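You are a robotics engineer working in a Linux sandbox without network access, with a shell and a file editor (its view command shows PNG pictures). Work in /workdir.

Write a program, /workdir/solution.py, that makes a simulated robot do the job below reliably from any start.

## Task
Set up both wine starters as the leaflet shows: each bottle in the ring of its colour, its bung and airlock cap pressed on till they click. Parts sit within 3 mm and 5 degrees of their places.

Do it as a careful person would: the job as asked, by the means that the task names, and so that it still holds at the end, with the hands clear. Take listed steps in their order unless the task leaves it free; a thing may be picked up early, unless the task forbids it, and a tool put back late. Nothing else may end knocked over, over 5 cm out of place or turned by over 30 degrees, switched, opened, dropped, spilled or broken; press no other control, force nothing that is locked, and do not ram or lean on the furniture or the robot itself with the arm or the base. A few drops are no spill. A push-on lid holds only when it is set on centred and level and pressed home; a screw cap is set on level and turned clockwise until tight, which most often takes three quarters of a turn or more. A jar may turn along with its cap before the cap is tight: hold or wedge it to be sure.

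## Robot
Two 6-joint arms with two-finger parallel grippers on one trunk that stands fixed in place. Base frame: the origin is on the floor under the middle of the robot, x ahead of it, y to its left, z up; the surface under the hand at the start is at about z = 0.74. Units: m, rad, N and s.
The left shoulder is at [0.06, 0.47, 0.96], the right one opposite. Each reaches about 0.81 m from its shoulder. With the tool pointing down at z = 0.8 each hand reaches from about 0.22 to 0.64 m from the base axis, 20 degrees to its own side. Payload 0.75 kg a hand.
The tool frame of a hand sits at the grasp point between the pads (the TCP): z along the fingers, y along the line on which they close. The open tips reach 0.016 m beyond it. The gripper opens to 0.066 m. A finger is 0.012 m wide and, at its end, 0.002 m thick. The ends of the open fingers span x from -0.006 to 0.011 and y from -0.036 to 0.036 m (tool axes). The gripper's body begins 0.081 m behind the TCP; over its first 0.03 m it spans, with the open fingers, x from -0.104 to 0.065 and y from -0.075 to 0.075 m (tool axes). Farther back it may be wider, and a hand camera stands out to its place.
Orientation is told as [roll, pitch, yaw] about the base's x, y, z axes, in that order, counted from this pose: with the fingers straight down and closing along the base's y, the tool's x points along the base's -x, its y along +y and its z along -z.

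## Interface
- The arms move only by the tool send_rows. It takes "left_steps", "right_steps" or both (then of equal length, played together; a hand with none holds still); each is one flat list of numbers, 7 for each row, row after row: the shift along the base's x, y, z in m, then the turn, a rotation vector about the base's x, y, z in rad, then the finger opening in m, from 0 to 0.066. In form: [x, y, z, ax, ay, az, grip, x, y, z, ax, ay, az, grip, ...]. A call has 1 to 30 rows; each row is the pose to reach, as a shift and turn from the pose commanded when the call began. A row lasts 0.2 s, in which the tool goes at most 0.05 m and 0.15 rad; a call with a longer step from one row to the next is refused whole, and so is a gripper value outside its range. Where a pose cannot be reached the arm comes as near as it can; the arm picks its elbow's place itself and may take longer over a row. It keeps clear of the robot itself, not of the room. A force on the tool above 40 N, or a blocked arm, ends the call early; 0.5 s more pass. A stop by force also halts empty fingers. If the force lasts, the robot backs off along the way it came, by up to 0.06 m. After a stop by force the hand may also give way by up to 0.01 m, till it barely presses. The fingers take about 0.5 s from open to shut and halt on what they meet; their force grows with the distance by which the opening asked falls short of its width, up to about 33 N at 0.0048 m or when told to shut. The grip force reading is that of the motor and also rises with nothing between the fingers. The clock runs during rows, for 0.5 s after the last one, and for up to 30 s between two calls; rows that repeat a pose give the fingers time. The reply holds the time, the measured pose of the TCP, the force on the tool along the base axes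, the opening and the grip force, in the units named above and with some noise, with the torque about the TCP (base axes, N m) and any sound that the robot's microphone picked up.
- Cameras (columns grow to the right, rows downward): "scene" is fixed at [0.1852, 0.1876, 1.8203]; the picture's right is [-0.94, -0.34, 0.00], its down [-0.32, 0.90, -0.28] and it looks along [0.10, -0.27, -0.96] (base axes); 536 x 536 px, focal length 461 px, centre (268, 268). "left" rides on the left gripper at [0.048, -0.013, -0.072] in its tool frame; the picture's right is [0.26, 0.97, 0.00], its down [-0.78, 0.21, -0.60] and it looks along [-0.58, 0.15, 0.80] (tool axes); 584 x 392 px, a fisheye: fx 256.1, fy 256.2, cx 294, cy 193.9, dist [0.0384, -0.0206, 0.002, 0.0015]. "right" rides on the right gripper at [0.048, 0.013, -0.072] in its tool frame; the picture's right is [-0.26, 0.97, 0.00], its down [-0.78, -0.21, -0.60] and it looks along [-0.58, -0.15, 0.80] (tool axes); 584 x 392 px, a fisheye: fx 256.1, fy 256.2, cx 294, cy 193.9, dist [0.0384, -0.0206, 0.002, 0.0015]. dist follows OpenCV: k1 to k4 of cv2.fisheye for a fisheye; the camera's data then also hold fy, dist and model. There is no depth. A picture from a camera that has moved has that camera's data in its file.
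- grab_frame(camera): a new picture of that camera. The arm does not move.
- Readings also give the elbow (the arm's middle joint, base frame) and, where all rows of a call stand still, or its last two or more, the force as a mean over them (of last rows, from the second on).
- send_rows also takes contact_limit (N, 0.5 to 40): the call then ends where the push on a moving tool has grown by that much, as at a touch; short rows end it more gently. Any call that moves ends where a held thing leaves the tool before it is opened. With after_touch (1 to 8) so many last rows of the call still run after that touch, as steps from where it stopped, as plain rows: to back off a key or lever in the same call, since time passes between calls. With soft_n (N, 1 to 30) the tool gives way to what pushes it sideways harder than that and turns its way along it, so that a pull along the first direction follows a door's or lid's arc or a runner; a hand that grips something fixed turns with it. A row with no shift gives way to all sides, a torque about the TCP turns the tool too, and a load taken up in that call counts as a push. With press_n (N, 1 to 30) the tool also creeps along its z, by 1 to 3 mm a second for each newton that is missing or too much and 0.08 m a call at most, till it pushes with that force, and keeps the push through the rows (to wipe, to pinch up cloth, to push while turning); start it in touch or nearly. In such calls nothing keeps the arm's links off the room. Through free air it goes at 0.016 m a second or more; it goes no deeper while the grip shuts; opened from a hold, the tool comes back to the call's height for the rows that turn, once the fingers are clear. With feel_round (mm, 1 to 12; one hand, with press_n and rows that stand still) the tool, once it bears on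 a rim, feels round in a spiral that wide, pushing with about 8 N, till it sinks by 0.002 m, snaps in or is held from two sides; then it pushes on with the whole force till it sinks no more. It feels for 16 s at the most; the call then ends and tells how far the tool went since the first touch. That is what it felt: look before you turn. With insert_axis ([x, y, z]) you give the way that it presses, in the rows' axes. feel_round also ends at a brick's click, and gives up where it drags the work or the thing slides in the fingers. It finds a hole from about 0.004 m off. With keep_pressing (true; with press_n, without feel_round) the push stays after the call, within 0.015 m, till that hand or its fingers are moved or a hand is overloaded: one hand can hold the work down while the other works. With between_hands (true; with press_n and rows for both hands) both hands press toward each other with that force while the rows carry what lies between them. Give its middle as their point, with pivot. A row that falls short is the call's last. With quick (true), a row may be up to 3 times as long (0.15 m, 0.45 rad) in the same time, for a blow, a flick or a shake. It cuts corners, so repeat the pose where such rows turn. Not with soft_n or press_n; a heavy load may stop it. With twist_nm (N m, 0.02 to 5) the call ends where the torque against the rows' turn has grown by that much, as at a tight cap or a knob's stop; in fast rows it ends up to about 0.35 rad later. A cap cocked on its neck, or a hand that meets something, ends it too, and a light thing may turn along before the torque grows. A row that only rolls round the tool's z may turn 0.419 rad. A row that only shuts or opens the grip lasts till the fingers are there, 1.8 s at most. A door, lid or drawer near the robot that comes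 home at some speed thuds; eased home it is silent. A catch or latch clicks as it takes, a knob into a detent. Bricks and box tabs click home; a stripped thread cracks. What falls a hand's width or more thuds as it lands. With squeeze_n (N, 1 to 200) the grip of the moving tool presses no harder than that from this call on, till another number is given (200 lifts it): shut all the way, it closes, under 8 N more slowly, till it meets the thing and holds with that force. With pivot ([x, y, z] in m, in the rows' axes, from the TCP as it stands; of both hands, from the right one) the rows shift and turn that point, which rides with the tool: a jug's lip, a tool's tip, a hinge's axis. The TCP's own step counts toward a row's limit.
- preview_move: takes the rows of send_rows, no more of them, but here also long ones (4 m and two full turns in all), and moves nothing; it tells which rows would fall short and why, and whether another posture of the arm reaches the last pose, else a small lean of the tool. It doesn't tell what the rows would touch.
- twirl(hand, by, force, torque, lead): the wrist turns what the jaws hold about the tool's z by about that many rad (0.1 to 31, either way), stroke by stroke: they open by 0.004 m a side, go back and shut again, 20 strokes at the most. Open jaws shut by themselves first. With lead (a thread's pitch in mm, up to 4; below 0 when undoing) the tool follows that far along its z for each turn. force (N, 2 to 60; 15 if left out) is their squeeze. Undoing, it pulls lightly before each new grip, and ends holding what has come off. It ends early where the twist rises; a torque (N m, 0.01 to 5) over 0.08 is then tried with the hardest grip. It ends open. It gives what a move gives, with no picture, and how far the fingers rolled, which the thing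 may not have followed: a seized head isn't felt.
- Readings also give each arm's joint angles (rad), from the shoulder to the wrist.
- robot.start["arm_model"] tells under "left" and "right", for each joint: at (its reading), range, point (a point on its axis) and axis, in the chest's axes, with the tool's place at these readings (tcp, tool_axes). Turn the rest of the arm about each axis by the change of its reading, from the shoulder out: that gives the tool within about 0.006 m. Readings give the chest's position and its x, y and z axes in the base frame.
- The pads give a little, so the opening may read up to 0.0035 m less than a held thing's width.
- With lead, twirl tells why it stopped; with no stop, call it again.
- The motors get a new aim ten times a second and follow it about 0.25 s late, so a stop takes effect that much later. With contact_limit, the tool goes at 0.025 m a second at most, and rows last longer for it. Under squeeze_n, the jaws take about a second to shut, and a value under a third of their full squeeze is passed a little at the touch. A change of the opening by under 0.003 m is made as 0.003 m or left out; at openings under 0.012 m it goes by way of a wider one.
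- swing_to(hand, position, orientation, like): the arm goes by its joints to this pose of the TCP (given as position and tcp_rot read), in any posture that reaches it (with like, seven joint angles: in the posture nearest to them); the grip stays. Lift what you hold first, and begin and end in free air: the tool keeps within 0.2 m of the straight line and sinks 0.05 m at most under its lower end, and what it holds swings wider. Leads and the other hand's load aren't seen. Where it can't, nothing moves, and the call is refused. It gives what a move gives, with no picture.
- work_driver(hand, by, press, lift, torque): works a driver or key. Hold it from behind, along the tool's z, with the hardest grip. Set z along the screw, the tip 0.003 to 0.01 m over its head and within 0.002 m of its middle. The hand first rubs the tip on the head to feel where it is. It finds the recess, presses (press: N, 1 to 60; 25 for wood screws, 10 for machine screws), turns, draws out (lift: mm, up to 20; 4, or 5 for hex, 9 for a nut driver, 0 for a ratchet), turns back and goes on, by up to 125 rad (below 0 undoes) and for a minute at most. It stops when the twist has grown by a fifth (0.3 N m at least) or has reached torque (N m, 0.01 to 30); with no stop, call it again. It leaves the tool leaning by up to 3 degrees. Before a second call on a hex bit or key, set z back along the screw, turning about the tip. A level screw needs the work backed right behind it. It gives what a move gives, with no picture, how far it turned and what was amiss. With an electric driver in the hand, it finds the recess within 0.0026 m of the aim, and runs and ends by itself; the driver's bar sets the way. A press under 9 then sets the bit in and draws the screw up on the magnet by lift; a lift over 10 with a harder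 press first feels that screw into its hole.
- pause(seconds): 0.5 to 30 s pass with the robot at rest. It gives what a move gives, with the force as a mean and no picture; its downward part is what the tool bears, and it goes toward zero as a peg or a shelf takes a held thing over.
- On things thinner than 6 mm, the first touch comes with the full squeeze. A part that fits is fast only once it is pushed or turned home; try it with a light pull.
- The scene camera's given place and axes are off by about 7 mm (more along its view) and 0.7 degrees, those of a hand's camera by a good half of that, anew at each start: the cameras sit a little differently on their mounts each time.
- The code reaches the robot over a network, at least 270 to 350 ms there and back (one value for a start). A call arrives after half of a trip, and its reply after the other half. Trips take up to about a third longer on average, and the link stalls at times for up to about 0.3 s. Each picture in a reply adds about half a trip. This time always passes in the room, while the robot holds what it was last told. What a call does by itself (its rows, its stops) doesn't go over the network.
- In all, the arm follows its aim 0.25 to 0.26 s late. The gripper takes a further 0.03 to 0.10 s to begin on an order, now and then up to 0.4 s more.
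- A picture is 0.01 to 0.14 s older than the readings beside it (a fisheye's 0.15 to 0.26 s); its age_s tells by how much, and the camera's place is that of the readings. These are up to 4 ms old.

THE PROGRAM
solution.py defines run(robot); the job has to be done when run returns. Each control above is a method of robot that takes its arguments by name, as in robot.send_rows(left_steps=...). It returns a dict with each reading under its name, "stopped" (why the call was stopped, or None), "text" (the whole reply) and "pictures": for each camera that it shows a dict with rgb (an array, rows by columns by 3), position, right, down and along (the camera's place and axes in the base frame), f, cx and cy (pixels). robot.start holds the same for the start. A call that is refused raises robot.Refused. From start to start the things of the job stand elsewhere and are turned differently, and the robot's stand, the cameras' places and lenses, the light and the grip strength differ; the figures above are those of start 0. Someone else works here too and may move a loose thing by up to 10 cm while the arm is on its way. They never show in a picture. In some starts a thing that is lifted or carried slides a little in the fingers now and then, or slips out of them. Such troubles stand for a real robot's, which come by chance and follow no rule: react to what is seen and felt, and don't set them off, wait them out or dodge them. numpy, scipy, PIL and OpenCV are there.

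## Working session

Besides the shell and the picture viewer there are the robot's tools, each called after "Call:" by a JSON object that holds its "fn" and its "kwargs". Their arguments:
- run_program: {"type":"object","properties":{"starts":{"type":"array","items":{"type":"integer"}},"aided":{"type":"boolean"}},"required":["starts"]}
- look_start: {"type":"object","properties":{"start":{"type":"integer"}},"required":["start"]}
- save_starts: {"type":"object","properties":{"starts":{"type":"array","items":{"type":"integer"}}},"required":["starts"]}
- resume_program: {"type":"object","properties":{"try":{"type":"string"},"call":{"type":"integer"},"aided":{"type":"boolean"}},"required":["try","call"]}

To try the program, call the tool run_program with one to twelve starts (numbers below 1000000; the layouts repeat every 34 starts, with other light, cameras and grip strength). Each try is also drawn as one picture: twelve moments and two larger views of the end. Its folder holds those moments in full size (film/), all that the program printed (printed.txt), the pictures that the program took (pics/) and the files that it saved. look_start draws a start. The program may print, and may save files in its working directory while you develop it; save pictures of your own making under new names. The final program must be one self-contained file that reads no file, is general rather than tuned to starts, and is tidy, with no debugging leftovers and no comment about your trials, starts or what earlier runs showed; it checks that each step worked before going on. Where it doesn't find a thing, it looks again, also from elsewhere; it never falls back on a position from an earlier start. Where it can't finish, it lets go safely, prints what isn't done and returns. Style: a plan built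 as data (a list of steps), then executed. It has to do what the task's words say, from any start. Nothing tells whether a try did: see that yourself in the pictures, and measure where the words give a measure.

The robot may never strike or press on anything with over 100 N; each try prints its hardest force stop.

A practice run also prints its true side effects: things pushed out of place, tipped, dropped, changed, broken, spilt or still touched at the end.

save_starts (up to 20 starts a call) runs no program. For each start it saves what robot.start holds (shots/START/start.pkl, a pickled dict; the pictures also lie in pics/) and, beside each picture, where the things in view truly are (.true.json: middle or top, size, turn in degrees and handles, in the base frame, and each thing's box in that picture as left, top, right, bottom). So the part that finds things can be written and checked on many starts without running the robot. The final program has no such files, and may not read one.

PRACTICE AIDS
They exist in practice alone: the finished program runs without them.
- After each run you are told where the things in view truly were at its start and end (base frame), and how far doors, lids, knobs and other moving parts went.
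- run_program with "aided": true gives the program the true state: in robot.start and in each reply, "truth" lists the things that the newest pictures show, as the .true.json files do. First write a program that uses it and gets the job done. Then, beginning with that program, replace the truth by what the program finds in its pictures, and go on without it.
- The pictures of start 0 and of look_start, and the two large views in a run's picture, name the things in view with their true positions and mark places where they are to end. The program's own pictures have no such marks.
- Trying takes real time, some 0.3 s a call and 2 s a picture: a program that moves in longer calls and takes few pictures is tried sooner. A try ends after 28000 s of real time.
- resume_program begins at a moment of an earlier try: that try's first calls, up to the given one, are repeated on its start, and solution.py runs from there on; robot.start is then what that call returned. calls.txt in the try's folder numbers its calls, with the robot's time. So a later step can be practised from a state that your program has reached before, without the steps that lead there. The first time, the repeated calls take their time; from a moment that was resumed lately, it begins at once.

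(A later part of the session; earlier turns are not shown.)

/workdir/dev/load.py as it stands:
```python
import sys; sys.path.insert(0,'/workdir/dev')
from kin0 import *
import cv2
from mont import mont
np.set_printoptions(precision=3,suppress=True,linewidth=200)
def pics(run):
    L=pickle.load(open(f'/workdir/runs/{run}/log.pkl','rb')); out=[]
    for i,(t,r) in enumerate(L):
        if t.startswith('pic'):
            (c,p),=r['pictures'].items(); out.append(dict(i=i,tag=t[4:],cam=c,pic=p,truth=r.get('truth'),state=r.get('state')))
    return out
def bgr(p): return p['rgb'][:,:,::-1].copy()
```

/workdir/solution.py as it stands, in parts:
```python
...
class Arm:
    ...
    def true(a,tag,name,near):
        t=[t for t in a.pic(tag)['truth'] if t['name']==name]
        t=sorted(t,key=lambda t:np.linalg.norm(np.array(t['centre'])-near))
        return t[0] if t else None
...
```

View /workdir/start0/pics/000_scene.png

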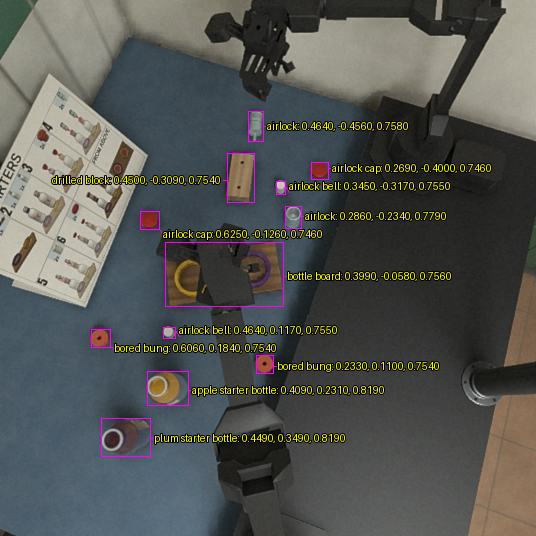

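```bash
cd /workdir; cat dev/cal1.py dev/cal2.py dev/cal3.py; cat solution.py | tail -80; ls runs/006_start24 runs/006_start24/pics | head -70; cat shots/1/pics/000_scene.true.json | head -60
```

```text
import sys; sys.path.insert(0,'/workdir/dev')
from load import *
from vis0 import *
from scipy.optimize import least_squares
from scipy import ndimage as ndi
def feats(v):
    I=v.soft+4; c=I/I.sum(2,keepdims=True); r,g,b=c[...,0],c[...,1],c[...,2]
    return dict(red=(r-g>.24),yellow=(g-b>.22)&(r-g<.16)&(r>.42),purple=(b-g>.10)&(r-g>.04))
def blobs(m,amin=25):
    n,l,st,ce=cv2.connectedComponentsWithStats(m.astype(np.uint8))
    return [(ce[i],st[i]) for i in range(1,n) if st[i,4]>=amin]
def boardpts(t):
    c=np.array(t['centre']);A=Rz(np.radians(t['yaw'])); return c,A
def model(T,eye):
    """3D edge samples of opaque things"""
    out=[]
    for t in T:
        c=np.array(t['centre']); f=np.array([c[0],c[1],.74])
        if t['name']=='airlock cap': S=[(0,.012,.0215)]
        elif t['name']=='bored bung': S=[(0,.017,.0135),(.017,.029,.0185)]
        elif t['name']=='airlock bell': S=[(0,.030,.011)]
        elif t['name']=='bottle board':
            c,A=boardpts(t)
            for s in(-1,1):
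                f=np.array([c[0],c[1],.74])+A[:,0]*.07*s
                for r in(.036,.044): out.append(circle(f,UP,.032,r,40))
            cs=[np.array([c[0],c[1],.74+HB])+A@[sx*.135,sy*.06,0] for sx,sy in[(1,1),(-1,1),(-1,-1),(1,-1)]]
            for i in range(4):
                a,b=cs[i],cs[(i+1)%4]; tt=unit(b-a); e=np.cross(tt,UP); X=a+(b-a)*np.linspace(.05,.95,20)[:,None]
                if (eye-a)@e>0: X=X-[0,0,HB]
                out.append((X,np.tile(tt,(20,1)),np.tile(e,(20,1))))
            continue
        else: continue
        for z0,z1,r in S:
            for X,Tn,E in(circle(f,UP,z0,r,24),circle(f,UP,z1,r,24),flanks(f,UP,z0,z1,r,eye,4)):
                k=~hidden(X,eye,f,UP,S)&~hidden(X-unit(eye-X)*.05+E*.001*0,X,f,UP,S)
                out.append((X[k],Tn[k],E[k]))
    return [np.vstack(x) for x in zip(*out)]
HB=.014
def solve(v,T,show=False):
    X,Tn,E=model(T,v.p)
    dark=cv2.dilate((v.soft.max(2)<42).astype(np.uint8),np.ones((7,7),np.uint8))
    g=np.hypot(*[np.linalg.norm(cv2.Sobel(v.soft,cv2.CV_32F,*d),axis=2) for d in((1,0),(0,1))])
    gx=cv2.Sobel(v.soft,cv2.CV_32F,1,0)/8;gy=cv2.Sobel(v.soft,cv2.CV_32F,0,1)/8
    def pose(x): return dict(p=v.p+x[:3],R=turn(x[3:])@v.R)
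    def good(uv): return (uv[:,0]>8)&(uv[:,0]<575)&(uv[:,1]>4)&(uv[:,1]<387)&(v.sample(dark,uv[None])[0]==0)
    uv,n=normals(v,X,Tn,E)
    # coarse: image shift
    sh=np.stack(np.meshgrid(np.arange(-36,37,1.5),np.arange(-36,37,1.5)),-1).reshape(-1,2)
    best=[]
    for roll in(-4,-2,0,2,4):
        x=np.r_[0,0,0,v.R[:,2]*np.radians(roll)]; uv,n=normals(v,X,Tn,E,**pose(x))
        U=uv[None]+sh[:,None]; sc=np.minimum(np.linalg.norm(v.sample(gx,U)*n[None,:,:1]+v.sample(gy,U)*n[None,:,1:],axis=2),10)*(v.sample(dark,U)==0)
        i=sc.sum(1).argmax(); k=good(uv+sh[i]); tgt=uv+sh[i]
        x=least_squares(lambda x:np.r_[(v.project(X[k],**pose(x))-tgt[k]).ravel()*.1,x[:3]/.003],x).x
        for reach in(6,5,4,3,2,1.5,1.5):
            uv,n=normals(v,X,Tn,E,**pose(x)); d,w=peaks(v,uv,n,reach); k=good(uv)&(w>5); e=uv+d[:,None]*n
            if k.sum()<30: break
            x=least_squares(lambda x:np.r_[((v.project(X[k],**pose(x))-e[k])*n[k]).sum(1),x[:3]/.03],x,loss='cauchy',f_scale=reach/3,x_scale=.01).x
        else:
            r=((v.project(X[k],**pose(x))-e[k])*n[k]).sum(1); best.append(((abs(r)<.7).sum(),good(uv).sum(),x))
    if not best: return None
    return max(best,key=lambda b:b[0])
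if __name__=='__main__':
    for run in sys.argv[1:]:
        L=pickle.load(open(f'runs/{run}/log.pkl','rb')); T=L[0][1]['truth']; res=[]; ims=[]
        for p in pics(run):
            if p['tag'] in('view','near'):
                v=View(p['pic']); r=solve(v,T)
                if r is None: continue
                x=r[2]; h=p['cam']; tcp=np.array(p['state'][h+'_position'])
                res.append(dict(h=h,tag=p['tag'],i=p['i'],n=r[0],m=r[1],x=x,p=v.p,R=v.R,tcp=tcp,Rt=rot_of(p['state'][h+'_tcp_rot']),q=q_of(p['state'],h)))
                if len(ims)<6 and p['i']%5==0:
                    im=bgr(p['pic']); X=model(T,v.p)[0]
                    for u in v.project(X,p=v.p+x[:3],R=turn(x[3:])@v.R): cv2.circle(im,(int(u[0]+.5),int(u[1]+.5)),0,(0,255,0),-1)
                    ims.append(im)
        pickle.dump(res,open(f'dev/cal_{run}.pkl','wb')); mont(ims,'v/m.png',3)
        for r in res[::2]:
            dt=r['p']+r['x'][:3]+turn(r['x'][3:])@(r['tcp']-r['p'])-r['tcp']
            print(r['h'][0],r['tag'],r['n'],r['m'],'cam',np.round(r['x'][:3]*1e3,1),'tcp',np.round(dt*1e3,1),'rot',np.round(np.degrees(r['x'][3:]),1),'tool',np.round(np.degrees(r['Rt'].T@r['x'][3:]),1),np.round(r['q'],1))
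import sys; sys.path.insert(0,'/workdir/dev')
from load import *
from vis0 import *
from scipy.optimize import least_squares
import scipy.sparse as sp
G0=dict(ri=.036,ro=.044,sp=.07,hb=.014,hr=.032,bl=.135,bw=.06,capr=.0215,bungr=.0185,plugr=.0135,plugh=.017,bellr=.011,f=0,cx=0,cy=0,k1=0,yaw=0)
GN=list(G0)
def model(T,eye,g,off,mask=None):
    out=[];masks=[];j=0
    for it,t in enumerate(T):
        c=np.array(t['centre'])+np.r_[off[it],0]; f=np.array([c[0],c[1],.74]); parts=[]
        if t['name']=='airlock cap': S=[(0,.012,g['capr'])]
        elif t['name']=='bored bung': S=[(0,g['plugh'],g['plugr']),(g['plugh'],.029,g['bungr'])]
        elif t['name']=='airlock bell': S=[(0,.030,g['bellr'])]
        elif t['name']=='bottle board':
            A=Rz(np.radians(t['yaw'])+g['yaw']); S=None
            for s in(-1,1):
                f=np.array([c[0],c[1],.74])+A[:,0]*g['sp']*s
                X,Tn,E=circle(f,UP,g['hr'],g['ri'],40); parts.append((X,Tn,E,((eye-X)*E).sum(1)>0))
                X,Tn,E=circle(f,UP,g['hr'],g['ro'],40); parts.append((X,Tn,E,((eye-X)*E).sum(1)<0))
                X,Tn,E=circle(f,UP,g['hb'],g['ro'],40); parts.append((X,Tn,E,((eye-X)*E).sum(1)>0))
            cs=[np.array([c[0],c[1],.74+g['hb']])+A@[sx*g['bl'],sy*g['bw'],0] for sx,sy in[(1,1),(-1,1),(-1,-1),(1,-1)]]
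            for i in range(4):
                a,b=cs[i],cs[(i+1)%4]; tt=unit(b-a); e=np.cross(tt,UP); X=a+(b-a)*np.linspace(.05,.95,16)[:,None]
                fr=(eye-a)@e>0
                parts.append((X,np.tile(tt,(16,1)),np.tile(e,(16,1)),np.ones(16,bool)))
                parts.append((X-[0,0,g['hb']],np.tile(tt,(16,1)),np.tile(e,(16,1)),np.full(16,unit(eye-a)@e>.35)))
        else: continue
        for z0,z1,r in S or []:
            for X,Tn,E in(circle(f,UP,z0,r,20),circle(f,UP,z1,r,20),flanks(f,UP,z0,z1,r,eye,3)):
                parts.append((X,Tn,E,None if mask is not None else ~hidden(X,eye,f,UP,S)&~hidden(X-unit(eye-X)*.05,X,f,UP,S)))
        out+=parts
    X,Tn,E=[np.vstack([o[i] for o in out]) for i in range(3)]
    return X,Tn,E,(mask if mask is not None else np.concatenate([o[3] for o in out]))
def run(name,h,free_lens=True):
    L=pickle.load(open(f'runs/{name}/log.pkl','rb')); T=L[0][1]['truth']
    P={p['i']:p for p in pics(name)}; R=[r for r in pickle.load(open(f'dev/cal_{name}.pkl','rb')) if r['h']==h and r['n']>.5*r['m'] and r['n']>90]
    V=[View(P[r['i']]['pic']) for r in R]; f0,c0,k0=V[0].f.copy(),V[0].c.copy(),np.array(V[0].k)
    dark=[cv2.dilate((v.soft.max(2)<42).astype(np.uint8),np.ones((7,7),np.uint8)) for v in V]
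    y=np.zeros(len(GN)+2*len(T)); xs=np.array([r['x'] for r in R])
    pr=np.array([{'f':.02,'cx':4,'cy':4,'k1':.02,'yaw':.006,'bl':1e-4,'hr':3e-4,'bw':3e-4}.get(k,.002) for k in GN]+[3e-4]*2*len(T))
    if not free_lens: pr[[GN.index(k) for k in('f','cx','cy','k1')]]=1e-7
    def unpack(y):
        g={k:G0[k]+y[i] for i,k in enumerate(GN)}; return g,y[len(GN):].reshape(-1,2)
    def lens(v,g): v.f=f0*(1+g['f']); v.c=c0+[g['cx'],g['cy']]; v.k=k0+[g['k1'],0,0,0]
    def pose(v,x): return dict(p=v.p+x[:3],R=turn(x[3:])@v.R)
    for reach in(3,2.5,2,1.5,1.5,1.5):
        g,off=unpack(y); N=len(y)+6*len(V); H=np.zeros((N,N)); b=np.zeros(N); rs=[]
        for j,(v,x) in enumerate(zip(V,xs)):
            lens(v,g); eye=v.p+x[:3]; X,Tn,E,m=model(T,eye,g,off); uv,n=normals(v,X,Tn,E,**pose(v,x))
            uv=np.nan_to_num(uv); d,w=peaks(v,uv,n,reach)
            k=m&(w>5)&(uv[:,0]>8)&(uv[:,0]<575)&(uv[:,1]>4)&(uv[:,1]<387)&(v.sample(dark[j],uv[None])[0]==0)
            J=[]
            for i in range(len(y)):
                y2=y.copy();e=pr[i]*1e-2;y2[i]+=e;g2,o2=unpack(y2);lens(v,g2)
                if i>=len(GN) and T[(i-len(GN))//2]['name'] not in('airlock cap','bored bung','airlock bell','bottle board'): J.append(np.zeros(k.sum()));continue
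                X2=model(T,eye,g2,o2,m)[0]; J.append(((v.project(X2[k],**pose(v,x))-uv[k])*n[k]).sum(1)/e)
            lens(v,g)
            for i in range(6):
                x2=x.copy();x2[i]+=1e-5; J.append(((v.project(X[k],**pose(v,x2))-uv[k])*n[k]).sum(1)/1e-5)
            J=np.array(J).T; W=1/(1+(d[k]/(reach/3))**2)/.5**2; idx=np.r_[np.arange(len(y)),len(y)+6*j+np.arange(6)]
            H[np.ix_(idx,idx)]+=J.T@(J*W[:,None]); b[idx]+=J.T@(W*d[k]); rs.append(d[k])
        H[:len(y),:len(y)]+=np.diag(1/pr**2); b[:len(y)]-=y/pr**2
        s=np.linalg.solve(H,b); y+=s[:len(y)]; xs=xs+s[len(y):].reshape(-1,6)
    C=np.sqrt(np.diag(np.linalg.inv(H))); g,off=unpack(y)
    print(name,h,len(V),'med res %.3f'%np.median(abs(np.concatenate(rs))),' '.join(f"{k}={g[k]*(1 if k in('cx','cy') else 1e3):.2f}" for k in GN),'sd f %.1f cx %.2f'%(C[GN.index('f')]*1e3,C[GN.index('cx')]))
    for r,x,s in zip(R,xs,C[len(y):].reshape(-1,6)): r['x']=x; r['sd']=s
    pickle.dump(R,open(f'dev/cal2_{name}_{h}.pkl','wb'))
if __name__=='__main__':
    for h in SH: run(sys.argv[1],h,len(sys.argv)<3)
import sys; sys.path.insert(0,'/workdir/dev')
from load import *
from vis0 import *
from scipy.optimize import least_squares
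np.set_printoptions(precision=1)
def grav(h,q):
    q=q*SG[h]; A=Rz(q[0]); E=SH[h]+A@Ry(q[1]+A1)@[0,0,L1]; F=A@Ry(q[1]+q[2]); W=E+F[:,2]*L2
    F5=F@Rz(q[3]); R=F5@Ry(q[4])@Rz(q[5])
    ax=[UP,A[:,1],A[:,1],F[:,2],F5[:,1],R[:,2]]; pt=[SH[h],SH[h],E,W,W,W]
    ms=[((SH[h]+E)/2+(E-SH[h])*.15,.8,1),((E+W)/2,.7,2),(W+R@[-.02,0,.07],.75,5)]
    return np.array([sum(np.cross(c-pt[j],[0,0,-9.81*m])@ax[j] for c,m,l in ms if l>=j) for j in range(6)])*SG[h]
for name in['007_start24','007_start19','007_start42']:
  for h in SH:
    R=pickle.load(open(f'dev/cal2_{name}_{h}.pkl','rb')); R=[r for r in R if np.degrees(r['sd'][3:].max())<.35]
    def res(x,raw=False):
        o=[]
        for r in R:
            p0,Ra=fk(h,r['q']); cp=Ra.T@(r['p']-r['tcp']) ; g=grav(h,r['q'])
            dq=x[:6]+g*x[12:18]; p1,R1=fk(h,r['q']+dq)
            pp=r['tcp']+p1-p0+R1@(cp+x[6:9]); dR=R1@turn(x[9:12])@Ra.T
            e=np.r_[r['p']+r['x'][:3]-pp,Rot.from_matrix(turn(r['x'][3:])@dR.T).as_rotvec()]
            if not raw:
                d=np.array([.43,0,.75])-r['p']; e=np.r_[(e[:3]+np.cross(e[3:],d))/.001,e[3:]/.006]
            o.append(e)
        return np.array(o) if raw else np.r_[np.ravel(o),x[:6]/.03,x[6:9]/.003,x[9:12]/.02,x[12:]/np.array([1e-6,.01,.01,.05,.05,.05])]
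    s=least_squares(res,np.zeros(18),loss='soft_l1',x_scale=.01); x=s.x; e=res(x,True)
    print(name,h,len(R),'dq',np.degrees(x[:6]),'flex deg/Nm',np.degrees(x[12:]).round(2),'cam',x[6:9]*1e3,np.degrees(x[9:12]))
    print('    raw rot',np.degrees(np.mean([r['Rt'].T@r['x'][3:] for r in R],0)),np.degrees(np.std([r['Rt'].T@r['x'][3:] for r in R],0)),'resid',1.48*np.median(abs(e[:,:3]),0)*1e3,1.48*np.degrees(np.median(abs(e[:,3:]),0)), 'at board',1.48*np.median(abs(res(x)[:6*len(R)].reshape(-1,6)[:,:3]),0))
        for q in path:
            d=q-prev; way=np.where(abs(d)>.0012,np.sign(d),way); prev=np.where(abs(d)>.0012,q,prev); qs.append(q+s.sag(q)+way*BAND)
        before=path[max(0,len(path)-3)] if len(path)>3 else s.q
        rep=s.send(qs+[qs[-1]]*hold,tag,**kw)
        if not rep['stopped']: s.learn(before if len(path)<=3 else s.q-(path[-1]-before),way)
        return rep
    def line(s,p,R,step=.025,**kw):
        rv=Rot.from_matrix(R@s.R.T).as_rotvec(); n=int(max(1,np.ceil(np.linalg.norm(p-s.p)/step),np.ceil(np.linalg.norm(rv)/.08)))
        return s.follow([ik(s.h,s.p+(p-s.p)*i/n,Rot.from_rotvec(rv*i/n).as_matrix()@s.R) for i in range(1,n+1)],**kw)
    def joint(s,p,R,**kw):
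        q=ik(s.h,p,R); n=int(max(1,np.ceil(max(abs(q-s.q).max()/.07,abs(q-s.q)[0]/.05,np.linalg.norm(p-s.p)/.025))))
        return s.follow([s.q+(q-s.q)*i/n for i in range(1,n+1)],**kw)
    def settle(s,p,R,tol=.0005,n=6):
        q=ik(s.h,p,R);errs=[]
        for i in range(n):
            errs.append(np.linalg.norm((s.p-p)*[1,1,.4]))
            if errs[-1]<tol: break
            s.follow([q],tag='settle')
        print('   settle',np.array(errs)*1e3,(s.p-p)*1e3,np.degrees(Rot.from_matrix(s.R@R.T).as_rotvec()))
    def fingers(s,g,**kw):
        s.grip=g; s.send([s.cmd]*3,'grip',**kw)
    def swing(s,p,R):
        q=ik(s.h,p,R)
        rep=s.r.swing_to(hand=s.h,position=[float(x) for x in p],orientation=[float(x) for x in rpy_of(R)],like=[float(x) for x in np.insert(q*SG[s.h],2,0)])
        s.cmd=q;s.read(rep);LOG.append(('swing:'+s.h,dict(rep,cmd=q,q=s.q)))
    def pic(s,tag,cam=None):
        rep=s.r.grab_frame(camera=cam or s.h); LOG.append(('pic:'+tag,dict(rep,state={k:v for k,v in s.rep.items() if k.startswith(('left_','right_'))}))); return rep
def run(robot):
    A={h:Arm(robot,h) for h in SH}; T=list(robot.start['truth']); LOG.append(('start',dict(robot.start)))
    park={'left':np.array([.28,.5,1.08]),'right':np.array([.28,-.5,1.08])}
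    def true(a,tag,name,near):
        t=[t for t in a.pic(tag)['truth'] if t['name']==name]
        t=sorted(t,key=lambda t:np.linalg.norm(np.array(t['centre'])-near))
        return t[0] if t else None
    def get(n,k): return np.array([t for t in T if t['name']==n][k]['centre'])
    def pick(a,name,c,z,pitch,sq):
        R=tool(heading(a.h,c),D(pitch)); p=np.array([c[0],c[1],z])
        a.joint(np.r_[p[:2],1.03],R); a.line(p+[0,0,.05],R); a.settle(p+[0,0,.05],R,.001); t=true(a,name+' above',name,c)
        if t: p[:2]=t['centre'][:2]
        a.line(p,R,step=.01); a.settle(p,R); a.pic(name+' around'); a.fingers(0,squeeze_n=sq); a.pic(name+' gripped')
        print(name,'gap',a.gap*1e3); a.line(np.r_[p[:2],1.0 if 'bottle' not in name else .95],R); return pitch
    def align(a,name,xy,zc,R,tag):
        for i in range(3):
            t=true(a,name+' '+tag,name,a.p); d=np.r_[xy,zc]-t['centre']; print('  align',name,d*1e3,'tilt',t['tilt'])
            if np.abs(d).max()<.0011 and i: break
            a.settle(a.p+d,R)
    def press(a,name,steps,dz=.004):
        p0=a.p.copy();q0=a.q.copy();c0=a.cmd.copy()
        for i in range(steps):
            J=jac(a.h,a.q); w=J[2]/np.array([1,1,1,.4,.4,.4]); dq=-w/(w@J[2])*dz
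            rep=a.send([a.cmd+dq]*2,'press',learn=False); t=true(a,name+' press',name,a.p) if i%3==2 else None
            print('  press',i,'dp',(a.p-p0)*1e3,'dq',(a.q-q0)*1e3,'e',(a.cmd-a.q)*1e3,'F',a.F,t and (t['centre'],t['tilt']))
            if 'click' in rep['text'] or rep['stopped'] or a.F[2]>30: break
        a.send([a.q+a.sag(a.q)]*3,'unpress')
    def leave(a,name,R):
        a.fingers(.06,squeeze_n=200); t=true(a,name+' released',name,a.p); print('  released',t)
        a.line(a.p+[0,0,.02]-R[:,2]*.05,R,step=.012); a.pic(name+' after')
    try:
        for h in SH: A[h].swing(park[h],tool(heading(h,park[h]),0))
        b=[t for t in T if t['name']=='bottle board'][0]; ring=(np.array(b['centre'])-Rz(D(b['yaw']))[:,0]*.07)[:2]
        a=A['left']; n='plum starter bottle'; pick(a,n,get(n,0),.882,35,200)
        R=tool(heading(a.h,ring),D(35)); a.joint(np.r_[ring,.95],R); align(a,n,ring,.772+.079+.006,R,'over')
        o=A['right']; P=np.r_[ring+[-.11,-.16],.90]; o.joint(np.r_[P[:2],1.0],tool(heading('right',ring),D(20))); o.line(P,tool(heading('right',ring),D(20))); o.pic('observe bottle')
        for i in range(4): a.line(a.p-[0,0,.007],R,step=.004); t=true(a,n+' down',n,a.p); print('  down',a.p*1e3,a.F,t['centre'],t['tilt'])
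        o.pic('observe bottle'); leave(a,n,R); o.line(o.p+[0,0,.12],o.R); o.joint(park['right'],tool(heading('right',park['right']),0))
        ring=np.array(true(a,n+' placed',n,np.r_[ring,.83])['centre']); top=ring[2]+.079; ring=ring[:2]; a.line(a.p+[0,0,.06],R)
        n='bored bung'; pick(a,n,get(n,0),.767,35,200); a.joint(np.r_[ring,.98],R); align(a,n,ring,top+.0145+.02,R,'over'); align(a,n,ring,top+.0145+.005,R,'close')
        press(a,n,24); leave(a,n,R); a.line(a.p+[0,0,.05],R); a.joint(park['left'],tool(heading('left',park['left']),0))
        a=A['right']; R=tool(heading(a.h,ring),D(40)); n='airlock'; pick(a,n,get(n,1),.80,40,15); a.joint(np.r_[ring-[.03,.04],1.02],R); a.line(np.r_[ring,1.015],R)
        t=true(a,'airlock over','bored bung',np.r_[ring,.92]); print(t); ring=np.array(t['centre'][:2]); top=t['centre'][2]+.0145
        align(a,n,ring,top+.039+.015,R,'over'); align(a,n,ring,top+.039+.004,R,'close'); press(a,n,9); leave(a,n,R)
        t=true(a,'airlock placed',n,np.r_[ring,.96]); ring=np.array(t['centre'][:2]); top=t['centre'][2]+.039
        a.joint(np.array([.35,-.2,1.03]),tool(.7,D(20)))
        n='airlock bell'; pick(a,n,get(n,1),.77,40,15); a.joint(np.r_[ring-[.05,.06],1.03],R); a.line(np.r_[ring,1.03],R)
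        align(a,n,ring,top+.015+.015,R,'over'); align(a,n,ring,top+.015+.004,R,'close'); press(a,n,5); leave(a,n,R)
        a.joint(np.array([.35,-.2,1.03]),tool(.7,D(20)))
        n='airlock cap'; pick(a,n,get(n,1),.756,35,20); R=tool(heading(a.h,ring),D(35)); a.joint(np.r_[ring-[.05,.06],1.03],R); a.line(np.r_[ring,1.02],R)
        align(a,n,ring,top+.006+.015,R,'over'); align(a,n,ring,top+.006+.004,R,'close'); press(a,n,24); leave(a,n,R)
        a.joint(np.array([.35,-.2,1.03]),tool(.7,D(20))); a.pic('end','scene')
    finally: pickle.dump(LOG,open('log.pkl','wb'))
runs/006_start24:
calls.txt
film
film.png
log.pkl
pics
printed.txt
solution.py

runs/006_start24/pics:
000_left.json
000_left.png
000_right.json
000_right.png
000_scene.json
000_scene.png
008_right.json
008_right.png
013_right.json
013_right.png
018_right.json
018_right.png
021_right.json
021_right.png
023_right.json
023_right.png
028_left.json
028_left.png
032_left.json
032_left.png
052_right.json
052_right.png
057_right.json
057_right.png
062_right.json
062_right.png
065_right.json
065_right.png
067_right.json
067_right.png
072_left.json
072_left.png
076_left.json
076_left.png
096_right.json
096_right.png
101_right.json
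101_right.png
106_right.json
106_right.png
108_right.json
108_right.png
111_right.json
111_right.png
116_left.json
116_left.png
119_left.json
119_left.png
138_left.json
138_left.png
142_left.json
142_left.png
147_left.json
147_left.png
149_left.json
149_left.png
152_left.json
152_left.png
156_right.json
156_right.png
{"time_s": 0.0, "things": [{"name": "bottle board", "centre": [0.515, -0.031, 0.756], "size": [0.27, 0.12, 0.032], "yaw": -110.0, "tilt": 0, "foot_top_z": [0.74, 0.772], "box": [221, 191, 344, 257]}, {"name": "plum starter bottle", "centre": [0.42, 0.267, 0.819], "size": [0.068, 0.068, 0.158], "yaw": -11.0, "tilt": 0, "foot_top_z": [0.74, 0.898], "box": [137, 249, 176, 296]}, {"name": "airlock", "centre": [0.402, -0.28, 0.779], "size": [0.035, 0.035, 0.078], "yaw": 32.0, "tilt": 0, "foot_top_z": [0.74, 0.818], "box": [392, 232, 412, 255]}, {"name": "airlock bell", "centre": [0.286, -0.017, 0.755], "size": [0.022, 0.022, 0.03], "yaw": 49.0, "tilt": 0, "foot_top_z": [0.74, 0.77], "box": [290, 310, 300, 324]}, {"name": "apple starter bottle", "centre": [0.498, 0.403, 0.819], "size": [0.068, 0.068, 0.158], "yaw": 25.0, "tilt": 0, "foot_top_z": [0.74, 0.898], "box": [70, 226, 113, 275]}, {"name": "airlock", "centre": [0.238, -0.406, 0.779], "size": [0.035, 0.035, 0.078], "yaw": 42.0, "tilt": 0, "foot_top_z": [0.74, 0.818], "box": [466, 292, 489, 315]}, {"name": "airlock bell", "centre": [0.267, -0.077, 0.755], "size": [0.022, 0.022, 0.03], "yaw": 79.0, "tilt": 0, "foot_top_z": [0.74, 0.77], "box": [318, 314, 329, 327]}, {"name": "bored bung", "centre": [0.435, 0.169, 0.754], "size": [0.039, 0.037, 0.029], "yaw": -88.0, "tilt": 0, "foot_top_z": [0.74, 0.769], "box": [193, 258, 209, 267]}, {"name": "airlock cap", "centre": [0.253, -0.144, 0.746], "size": [0.043, 0.043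, 0.012], "yaw": 91.0, "tilt": 0, "foot_top_z": [0.74, 0.752], "box": [344, 313, 365, 333]}, {"name": "bored bung", "centre": [0.328, 0.206, 0.754], "size": [0.039, 0.037, 0.029], "yaw": 88.0, "tilt": 0, "foot_top_z": [0.74, 0.769], "box": [183, 307, 201, 324]}, {"name": "airlock cap", "centre": [0.633, -0.305, 0.746], "size": [0.043, 0.043, 0.012], "yaw": 149.0, "tilt": 0, "foot_top_z": [0.74, 0.752], "box": [376, 153, 395, 171]}, {"name": "drilled block", "centre": [0.485, -0.275, 0.754], "size": [0.12, 0.056, 0.028], "yaw": -90.0, "tilt": 0, "foot_top_z": [0.74, 0.768], "box": [360, 202, 417, 235]}]}
```

```bash
cd /workdir; cat > dev/lay.py <<'E'
import json,sys
for i in map(int,sys.argv[1:]):
    T={}
    for c in('scene','left','right'):
        for t in json.load(open(f'shots/{i}/pics/000_{c}.true.json'))['things']: T.setdefault((t['name'],tuple(t['centre'])),t)
    print(i,'; '.join(f"{t['name'].replace(' starter bottle','').replace('airlock ','').replace('bored ','')} {t['centre'][0]:.2f},{t['centre'][1]:.2f}"+(f" y{t['yaw']:.0f}" if 'bo' in t['name'] and 'bottle b' in t['name'] or 'block' in t['name'] else '')+(f" T{t['tilt']}" if t['tilt'] else '') for t in sorted(T.values(),key=lambda t:t['name'])))
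E
python dev/lay.py $(seq 0 33); cat runs/008_start19/printed.txt | head -70
```

```text
0 airlock 0.29,-0.23; airlock 0.46,-0.46 T90; bell 0.46,0.12; bell 0.34,-0.32; cap 0.27,-0.40; cap 0.62,-0.13; apple 0.41,0.23; bung 0.23,0.11; bung 0.61,0.18; bottle board 0.40,-0.06 y28; drilled block 0.45,-0.31 y-76; plum 0.45,0.35
1 airlock 0.40,-0.28; airlock 0.24,-0.41; bell 0.29,-0.02; bell 0.27,-0.08; cap 0.25,-0.14; cap 0.63,-0.30; apple 0.50,0.40; bung 0.43,0.17; bung 0.33,0.21; bottle board 0.52,-0.03 y-110; drilled block 0.48,-0.28 y-90; plum 0.42,0.27
2 airlock 0.38,-0.24; airlock 0.24,-0.25; bell 0.29,-0.28; bell 0.28,-0.14; cap 0.40,-0.36; cap 0.41,-0.45; apple 0.41,0.37; bung 0.60,0.14; bung 0.29,0.13; bottle board 0.45,-0.04 y-90; drilled block 0.48,-0.33 y-90; plum 0.58,-0.05
3 airlock 0.34,-0.15; airlock 0.36,-0.38; bell 0.66,-0.31; bell 0.46,-0.31; cap 0.46,-0.38; cap 0.35,-0.03; apple 0.56,0.22; bung 0.44,0.27; bung 0.37,0.08; bottle board 0.57,-0.01 y88; drilled block 0.58,-0.28 y-90; mould end 0.49,0.99; plum 0.70,0.21
4 airlock 0.47,-0.27; airlock 0.45,-0.20; bell 0.57,-0.17; bell 0.33,-0.09; cap 0.64,-0.13; cap 0.38,-0.25; apple 0.47,0.26; bung 0.35,0.17; bung 0.34,0.00; bottle board 0.48,0.01 y-88; drilled block 0.54,-0.28 y-90; plum 0.49,0.41
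5 airlock 0.56,-0.12; airlock 0.43,-0.16; bell 0.30,-0.34; bell 0.40,-0.32; cap 0.32,-0.04; cap 0.62,-0.19; apple 0.60,0.02; bung 0.55,0.26; bung 0.29,0.04; bottle board 0.45,0.03 y-89; drilled block 0.54,-0.28 y-90; plum 0.37,0.30
6 airlock 0.61,-0.42 T4; airlock 0.53,-0.22; bell 0.39,-0.20; bell 0.32,-0.15; cap 0.32,-0.07; cap 0.47,-0.34; apple 0.39,0.40; bung 0.43,0.20; bung 0.46,0.13; bottle board 0.52,-0.04 y156; drilled block 0.58,-0.36 y-91; plum 0.62,0.20
7 airlock 0.37,-0.01; airlock 0.58,-0.24; bell 0.40,-0.45; bell 0.40,-0.23; cap 0.35,-0.09; cap 0.23,-0.12; apple 0.30,0.07; bung 0.42,0.20; bung 0.63,0.28; bottle board 0.53,-0.03 y-112; drilled block 0.48,-0.28 y-90; plum 0.34,0.34
8 airlock 0.47,-0.14; airlock 0.48,0.07; bell 0.26,-0.41; bell 0.55,-0.42; cap 0.26,-0.33; cap 0.53,-0.26; apple 0.49,0.21; bung 0.34,0.26; bung 0.21,0.00; bottle board 0.34,0.02 y-94; drilled block 0.43,-0.28 y-90; plum 0.53,0.39
9 airlock 0.27,-0.06; airlock 0.35,-0.31; bell 0.44,-0.39; bell 0.49,-0.15; cap 0.31,-0.41; cap 0.34,-0.17; apple 0.35,0.31; bung 0.28,0.03; bung 0.55,0.10; bottle board 0.49,-0.02 y-177; drilled block 0.48,-0.28 y-90; plum 0.41,0.19
10 airlock 0.48,-0.17; airlock 0.31,-0.34; bell 0.27,-0.15; bell 0.54,-0.09; cap 0.22,0.03; cap 0.53,-0.33; apple 0.41,0.32; bung 0.24,0.29; bung 0.24,0.10; bottle board 0.39,0.01 y-82; drilled block 0.43,-0.28 y-90; plum 0.53,0.18; starters leaflet 0.71,-0.10
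11 airlock 0.55,-0.17; airlock 0.51,-0.41; bell 0.27,-0.04; bell 0.30,-0.16; cap 0.37,-0.36; cap 0.30,-0.45; apple 0.53,0.21; bung 0.36,0.20; bung 0.34,0.08; bottle board 0.45,-0.06 y-178; drilled block 0.48,-0.28 y-90; plum 0.57,0.32; starters leaflet 0.73,-0.03
12 airlock 0.73,-0.32; airlock 0.48,-0.24; bell 0.46,-0.10; bell 0.32,0.04; cap 0.53,-0.14; cap 0.40,-0.31; apple 0.60,0.23; bung 0.35,0.22; bung 0.43,0.23; bottle board 0.54,0.02 y12; drilled block 0.58,-0.28 y-90; mould end 0.49,0.99; plum 0.60,0.39
13 airlock 0.56,0.00; airlock 0.46,-0.43; bell 0.58,-0.20; bell 0.26,-0.16; cap 0.61,-0.11; cap 0.30,-0.28; apple 0.53,0.29; bung 0.32,-0.05; bung 0.41,0.21; bottle board 0.44,-0.04 y-84; drilled block 0.54,-0.33 y-90; plum 0.59,0.14
14 airlock 0.52,-0.14; airlock 0.65,-0.24; bell 0.29,-0.19; bell 0.54,-0.07; cap 0.36,-0.27; cap 0.44,-0.42; apple 0.59,0.20; bung 0.57,0.28; bung 0.44,0.27; bottle board 0.39,0.06 y103; drilled block 0.54,-0.28 y-90; plum 0.61,0.08
15 airlock 0.30,-0.48; airlock 0.68,-0.27; bell 0.42,-0.44; bell 0.40,-0.38; cap 0.28,-0.41; cap 0.37,-0.23; apple 0.44,0.26; bung 0.35,0.02; bung 0.35,0.17; bottle board 0.54,-0.03 y133; drilled block 0.54,-0.33 y-90; plum 0.49,0.37
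16 airlock 0.51,-0.38; airlock 0.37,-0.34; bell 0.29,-0.14; bell 0.40,0.03; cap 0.24,-0.06; cap 0.24,-0.20; apple 0.44,0.27; bung 0.43,0.09; bung 0.49,0.04; bottle board 0.49,-0.08 y3; drilled block 0.48,-0.28 y-90; plum 0.30,0.15
17 airlock 0.63,-0.20; airlock 0.57,-0.35; bell 0.44,0.05; bell 0.24,-0.28; cap 0.28,-0.10; cap 0.34,-0.31; apple 0.51,0.13; bung 0.40,0.42; bung 0.56,0.25; bottle board 0.49,-0.06 y1; drilled block 0.48,-0.28 y-90; plum 0.27,0.22
18 airlock 0.41,-0.36; airlock 0.25,-0.41; bell 0.55,-0.15; bell 0.26,-0.13; cap 0.56,-0.21; cap 0.34,-0.18; apple 0.48,0.24; bung 0.32,0.26; bung 0.25,-0.02; bottle board 0.42,0.03 y-102; drilled block 0.48,-0.28 y-90; plum 0.53,0.44; starters leaflet 0.73,-0.07
19 airlock 0.24,-0.24; airlock 0.46,-0.38; bell 0.56,-0.19; bell 0.30,-0.06; cap 0.54,-0.12; cap 0.39,-0.33; apple 0.55,0.18; bung 0.28,0.16; bung 0.53,0.27; bottle board 0.43,-0.01 y-91; drilled block 0.48,-0.28 y-90; plum 0.39,0.28
20 airlock 0.59,-0.31; airlock 0.27,-0.19; bell 0.32,-0.17; bell 0.69,-0.17; cap 0.43,-0.39; cap 0.25,-0.39; apple 0.34,0.29; bung 0.56,0.24; bung 0.25,-0.07; bottle board 0.41,0.06 y-78; drilled block 0.48,-0.28 y-90; plum 0.24,0.09; starters leaflet 0.72,0.09
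21 airlock 0.30,-0.44; airlock 0.62,-0.22; bell 0.29,-0.02; bell 0.39,-0.20; cap 0.30,-0.34; cap 0.41,-0.43; apple 0.58,0.12; bung 0.35,-0.04; bung 0.49,0.29; bottle board 0.54,-0.06 y-13; drilled block 0.54,-0.33 y-90; plum 0.31,0.24
22 airlock 0.25,-0.20; airlock 0.39,-0.27; bell 0.40,-0.32; bell 0.57,-0.19; cap 0.63,-0.21; cap 0.39,-0.20; apple 0.50,0.18; bung 0.25,0.33; bung 0.28,0.20; bottle board 0.39,-0.02 y142; drilled block 0.48,-0.28 y-90; plum 0.45,0.43; starters leaflet 0.70,0.10
23 airlock 0.47,-0.17; airlock 0.59,-0.14; bell 0.48,-0.39; bell 0.71,-0.33; cap 0.37,-0.23; cap 0.42,-0.31; apple 0.34,0.04; bung 0.43,0.29; bung 0.46,-0.02; bottle board 0.55,0.10 y5; drilled block 0.54,-0.28 y-90; plum 0.52,0.25
24 airlock 0.56,-0.12; airlock 0.40,-0.19; bell 0.38,-0.39; bell 0.31,-0.06; cap 0.27,-0.14; cap 0.32,-0.29; apple 0.49,0.21; bung 0.35,0.26; bung 0.31,0.07; bottle board 0.44,0.02 y-92; drilled block 0.48,-0.28 y-90; plum 0.41,0.42; starters leaflet 0.74,-0.08
25 airlock 0.51,-0.11; airlock 0.43,-0.19; bell 0.44,-0.05; bell 0.50,-0.22; cap 0.35,-0.07; cap 0.59,-0.09; apple 0.28,0.02; bung 0.31,0.34; bung 0.21,0.40; bottle board 0.42,0.19 y-168; drilled block 0.61,0.01 y-45; plum 0.28,0.51; starters leaflet 0.58,0.41
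26 airlock 0.37,-0.37; airlock 0.59,-0.03; bell 0.34,0.11; bell 0.26,-0.24; cap 0.54,-0.14; cap 0.59,-0.33; apple 0.44,0.20; bung 0.24,0.09; bung 0.24,0.33; bottle board 0.42,-0.06 y-91; drilled block 0.48,-0.28 y-90; plum 0.53,0.20
27 airlock 0.40,-0.14; airlock 0.41,-0.41; bell 0.26,0.09; bell 0.30,-0.27; cap 0.26,-0.39; cap 0.39,-0.26; apple 0.26,0.27; bung 0.61,0.31; bung 0.48,0.16; bottle board 0.46,-0.02 y-167; drilled block 0.48,-0.33 y-90; plum 0.42,0.28
28 airlock 0.53,-0.06; airlock 0.40,-0.20; bell 0.39,-0.37; bell 0.33,-0.21; cap 0.50,-0.41; cap 0.24,-0.26; apple 0.58,0.20; bung 0.44,0.24; bung 0.54,0.10; bottle board 0.36,0.01 y109; drilled block 0.48,-0.28 y-90; plum 0.48,0.35
29 airlock 0.56,-0.32; airlock 0.33,-0.33; bell 0.25,-0.28; bell 0.52,-0.09; cap 0.49,-0.20; cap 0.33,-0.47; apple 0.41,0.27; bung 0.22,0.04; bung 0.29,0.14; bottle board 0.36,-0.07 y-91; drilled block 0.43,-0.33 y-90; plum 0.49,-0.00; starters leaflet 0.70,-0.17
30 airlock 0.28,-0.18; airlock 0.36,-0.25; bell 0.30,-0.35; bell 0.50,-0.13; cap 0.23,-0.26; cap 0.36,-0.40; apple 0.23,0.21; bung 0.32,0.03; bung 0.37,0.17; bottle board 0.32,-0.07 y1; drilled block 0.43,-0.28 y-90; plum 0.37,0.33; starters leaflet 0.68,0.03
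31 airlock 0.30,-0.31; airlock 0.28,-0.10; bell 0.24,0.18; bell 0.53,-0.06; cap 0.50,-0.41; cap 0.33,-0.39; apple 0.22,0.38; bung 0.45,0.25; bung 0.34,0.15; bottle board 0.38,-0.03 y-88; drilled block 0.43,-0.28 y-90; plum 0.52,0.15; starters leaflet 0.71,0.01
32 airlock 0.54,-0.01; airlock 0.61,-0.12; bell 0.56,-0.44; bell 0.24,-0.20; cap 0.31,-0.06; cap 0.60,-0.26; apple 0.46,0.17; bung 0.50,0.07; bung 0.31,0.25; bottle board 0.42,-0.10 y-90; drilled block 0.48,-0.38 y-90; plum 0.59,0.18; starters leaflet 0.77,-0.13
33 airlock 0.56,-0.06; airlock 0.39,-0.25; bell 0.24,-0.07; bell 0.57,-0.33; cap 0.29,-0.13; cap 0.35,-0.33; apple 0.31,0.10; bung 0.50,0.30; bung 0.23,0.14; bottle board 0.45,-0.04 y-86; drilled block 0.48,-0.33 y-90; plum 0.31,0.33; starters leaflet 0.71,-0.09
   settle [2.2 0.9] [ 0.3  0.6 -1.5] [-0.2  0.4  0.7]
   settle [0.3] [-0.1 -0.2  0.3] [ 0.2 -0.1 -0.5]
plum starter bottle gap 38.9
  align plum starter bottle [  4.2   6.  -29. ] tilt 4
   settle [13.7  5.8  4.2  2.4  0.6  1. ] [ 0.1 -0.4  1.1] [-0.2 -0.1 -0.1]
  align plum starter bottle [ 0.2  1.  -1. ] tilt 3
  down [431.   67.2 920. ] [ 2.2  0.2 -1.1] [0.429, 0.061, 0.858] 3
  down [432.8  68.3 915.7] [-1.9  3.5 -1.5] [0.432, 0.062, 0.854] 4
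  down [432.   67.  908.5] [-2.9  1.  -1.3] [0.43, 0.062, 0.846] 3
  down [431.4  67.7 901.2] [ 1.8 -0.5  0.2] [0.43, 0.062, 0.839] 3
  released {'name': 'plum starter bottle', 'centre': [0.436, 0.062, 0.833], 'size': [0.068, 0.068, 0.158], 'yaw': -132.0, 'tilt': 0, 'foot_top_z': [0.754, 0.912]}
   settle [3.3 2.5 1.1 0.9] [ 0.1 -0.8  1. ] [-0.1 -0.2  0. ]
   !! settle 78.9 {'left hand out of reach, approached as far as the arm can': "row 1 (row 1: the arm would meet the robot's body; short by 0.01 m and 0.017 rad)"}
   !! settle 80.0 {'left hand out of reach, approached as far as the arm can': "row 1 (row 1: the arm would meet the robot's body; short by 0.01 m and 0.035 rad)"}
   !! settle 81.0 {'left hand out of reach, approached as far as the arm can': "row 1 (row 1: the arm would meet the robot's body; short by 0.009 m and 0.017 rad)"}
   !! settle 82.0 {'left hand out of reach, approached as far as the arm can': "row 1 (row 1: the arm would meet the robot's body; short by 0.008 m and 0.017 rad)"}
   !! settle 83.1 {'left hand out of reach, approached as far as the arm can': "row 1 (row 1: the arm would meet the robot's body; short by 0.009 m and 0.017 rad)"}
   !! settle 84.1 {'left hand out of reach, approached as far as the arm can': "row 1 (row 1: the arm would meet the robot's body; short by 0.009 m and 0.017 rad)"}
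   settle [7.1 5.3 4.2 4.1 4.1 4. ] [ 3.5 -1.6  2.1] [-0.4 -0.3 -0. ]
bored bung gap 14.3
  align bored bung [ 20.   -3.  -15.5] tilt 81
   settle [21.2  1.2  2.7  1.4  0.7  2.4] [ 0.  -0.1 -0.1] [ 0.2 -0.2 -0.2]
  align bored bung [0.  0.  0.5] tilt 81
  align bored bung [  0.    0.  -14.5] tilt 81
   settle [5.8 0.2] [0.2 0.  0.1] [ 0.  -0.4 -0.2]
  align bored bung [ 0.   1.  -0.5] tilt 81
  press 0 dp [-1.9  0.4 -4.5] dq [-0.2  6.4 -0.9 -7.9 10.8  5.6] e [  4.9  -2.8  -9.6  11.6   0.9 -14.1] F [-5.4  5.8  2.6] None
  press 1 dp [-1.6  0.2 -4.7] dq [-1.8  6.9 -0.2  0.3  7.3 -2.4] e [ 6.5  1.1 -7.2  3.5  6.6 -6.1] F [-4.9  4.2  3.5] None
  press 2 dp [-1.3 -0.2 -4.6] dq [-2.5  6.8  1.3  3.1  1.8 -4.4] e [ 7.2  5.7 -5.6  0.8 14.2 -4.1] F [ 2.7 -2.3  8.7] ([0.434, 0.061, 0.927], 81)
  press 3 dp [-1.5 -0.2 -4.7] dq [-1.1  6.9  1.  -5.2  3.2  3.6] e [  5.8  10.   -2.2   9.1  15.1 -12. ] F [-3.6  1.3  8.7] None
  press 4 dp [-1.6 -0.1 -4.8] dq [-2.8  7.7 -1.   3.3  7.3 -1.5] e [ 7.5 13.7  2.9  0.7 13.3 -7. ] F [-4.9  3.8 10.1] None
  press 5 dp [-1.5 -0.2 -4.8] dq [-2.7  7.4  0.3  3.   4.3 -1.2] e [ 7.4 18.5  4.7  1.  18.5 -7.2] F [ 2.3 -2.9 13.4] ([0.434, 0.061, 0.927], 81)
  press 6 dp [-1.6 -0.2 -4.9] dq [-2.9  7.3  0.8  3.2  3.8 -1.5] e [ 7.6 23.1  7.2  0.9 21.1 -7. ] F [-1.3  0.1 14.7] None
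  press 7 dp [-1.7 -0.2 -5.1] dq [-3.5  7.2  1.5  5.5  3.1 -3.9] e [ 8.2 27.5  9.6 -1.3 24.1 -4.6] F [-2.8  2.7 15.9] None
  press 8 dp [-1.8 -0.2 -5.1] dq [-3.   7.8 -0.3  2.4  6.4 -5.9] e [ 7.7 31.4 14.5  1.8 23.  -2.6] F [-1.3 -0.4 17.2] ([0.434, 0.061, 0.927], 81)
  press 9 dp [-2.8 -0.9 -7.8] dq [-4.3 12.4 -0.1 -1.6  6.8 -7.7] e [ 9.  31.2 17.4  5.8 24.8 -0.8] F [-3.4  2.4 18.3] None
  press 10 dp [-2.8 -0.7 -9.3] dq [ -4.   15.3  -1.   -1.8   8.8 -13.1] e [ 8.7 32.8 21.4  6.1 25.   4.6] F [ 1.1 -2.7 17.7] None
  press 11 dp [-2.3 -1.3 -8.5] dq [ -4.9  14.5  -0.1   1.9   2.6 -15.2] e [ 9.6 38.1 23.6  2.4 33.4  6.7] F [ 2.  -3.5 22.5] ([0.431, 0.061, 0.926], 85)
  press 12 dp [-2.9 -1.1 -9.1] dq [ -5.   15.   -0.4   0.    6.5 -16.2] e [ 9.7 42.1 27.   4.4 31.7  7.7] F [ 1.8 -3.6 22.1] None
  press 13 dp [-3.  -1.2 -9.1] dq [ -5.5  15.   -0.4   1.3   6.4 -16.8] e [10.2 46.5 30.1  3.2 34.   8.3] F [ 2.1 -3.5 23.9] None
  press 14 dp [-3.  -1.2 -9.1] dq [ -4.6  15.   -0.5  -3.1   6.5 -12.5] e [ 9.3 51.  33.2  7.6 36.   4.1] F [ 4.4 -6.7 27.6] ([0.43, 0.061, 0.926], 87)
  press 15 dp [-2.9 -1.2 -9.3] dq [ -5.3  14.7   1.6   1.2   2.7 -18.2] e [10.1 55.8 34.2  3.4 42.1  9.8] F [ 0.  -2.  26.9] None
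  press 16 dp [-2.9 -1.1 -9.4] dq [ -5.2  15.3   0.1   1.2   5.6 -18.2] e [ 9.9 59.6 38.8  3.5 41.4  9.7] F [-0.1 -1.  27. ] None
  press 17 dp [-3.  -1.1 -9.4] dq [ -3.1  15.2   0.3 -10.    5.8  -3.9] e [ 7.8 64.2 41.7 14.7 43.4 -4.5] F [-1.9 -0.5 29.4] ([0.43, 0.062, 0.926], 87)
  press 18 dp [-3.1 -1.1 -9.5] dq [ -4.2  15.1   0.9  -5.3   5.2 -10.3] e [ 8.9 68.8 44.2 10.1 46.2  1.9] F [ 5.3 -6.8 35.4] None
Traceback (most recent call last):
  File "solution.py", line 121, in run
    press(a,n,24); leave(a,n,R); a.line(a.p+[0,0,.05],R); a.joint(park['left'],tool(heading('left',park['left']),0))
    ~~~~~^^^^^^^^
  File "solution.py", line 107, in press
    a.send([a.q+a.sag(a.q)]*3,'unpress')
    ~~~~~~^^^^^^^^^^^^^^^^^^^^^^^^^^^^^^
  File "solution.py", line 43, in send
    rep=s.r.send_rows(**{s.h+'_steps':[float(x) for x in rows]},**kw); s.read(rep); s.cmd=q
Refused: row 1 steps farther than a row can; nothing moved
```

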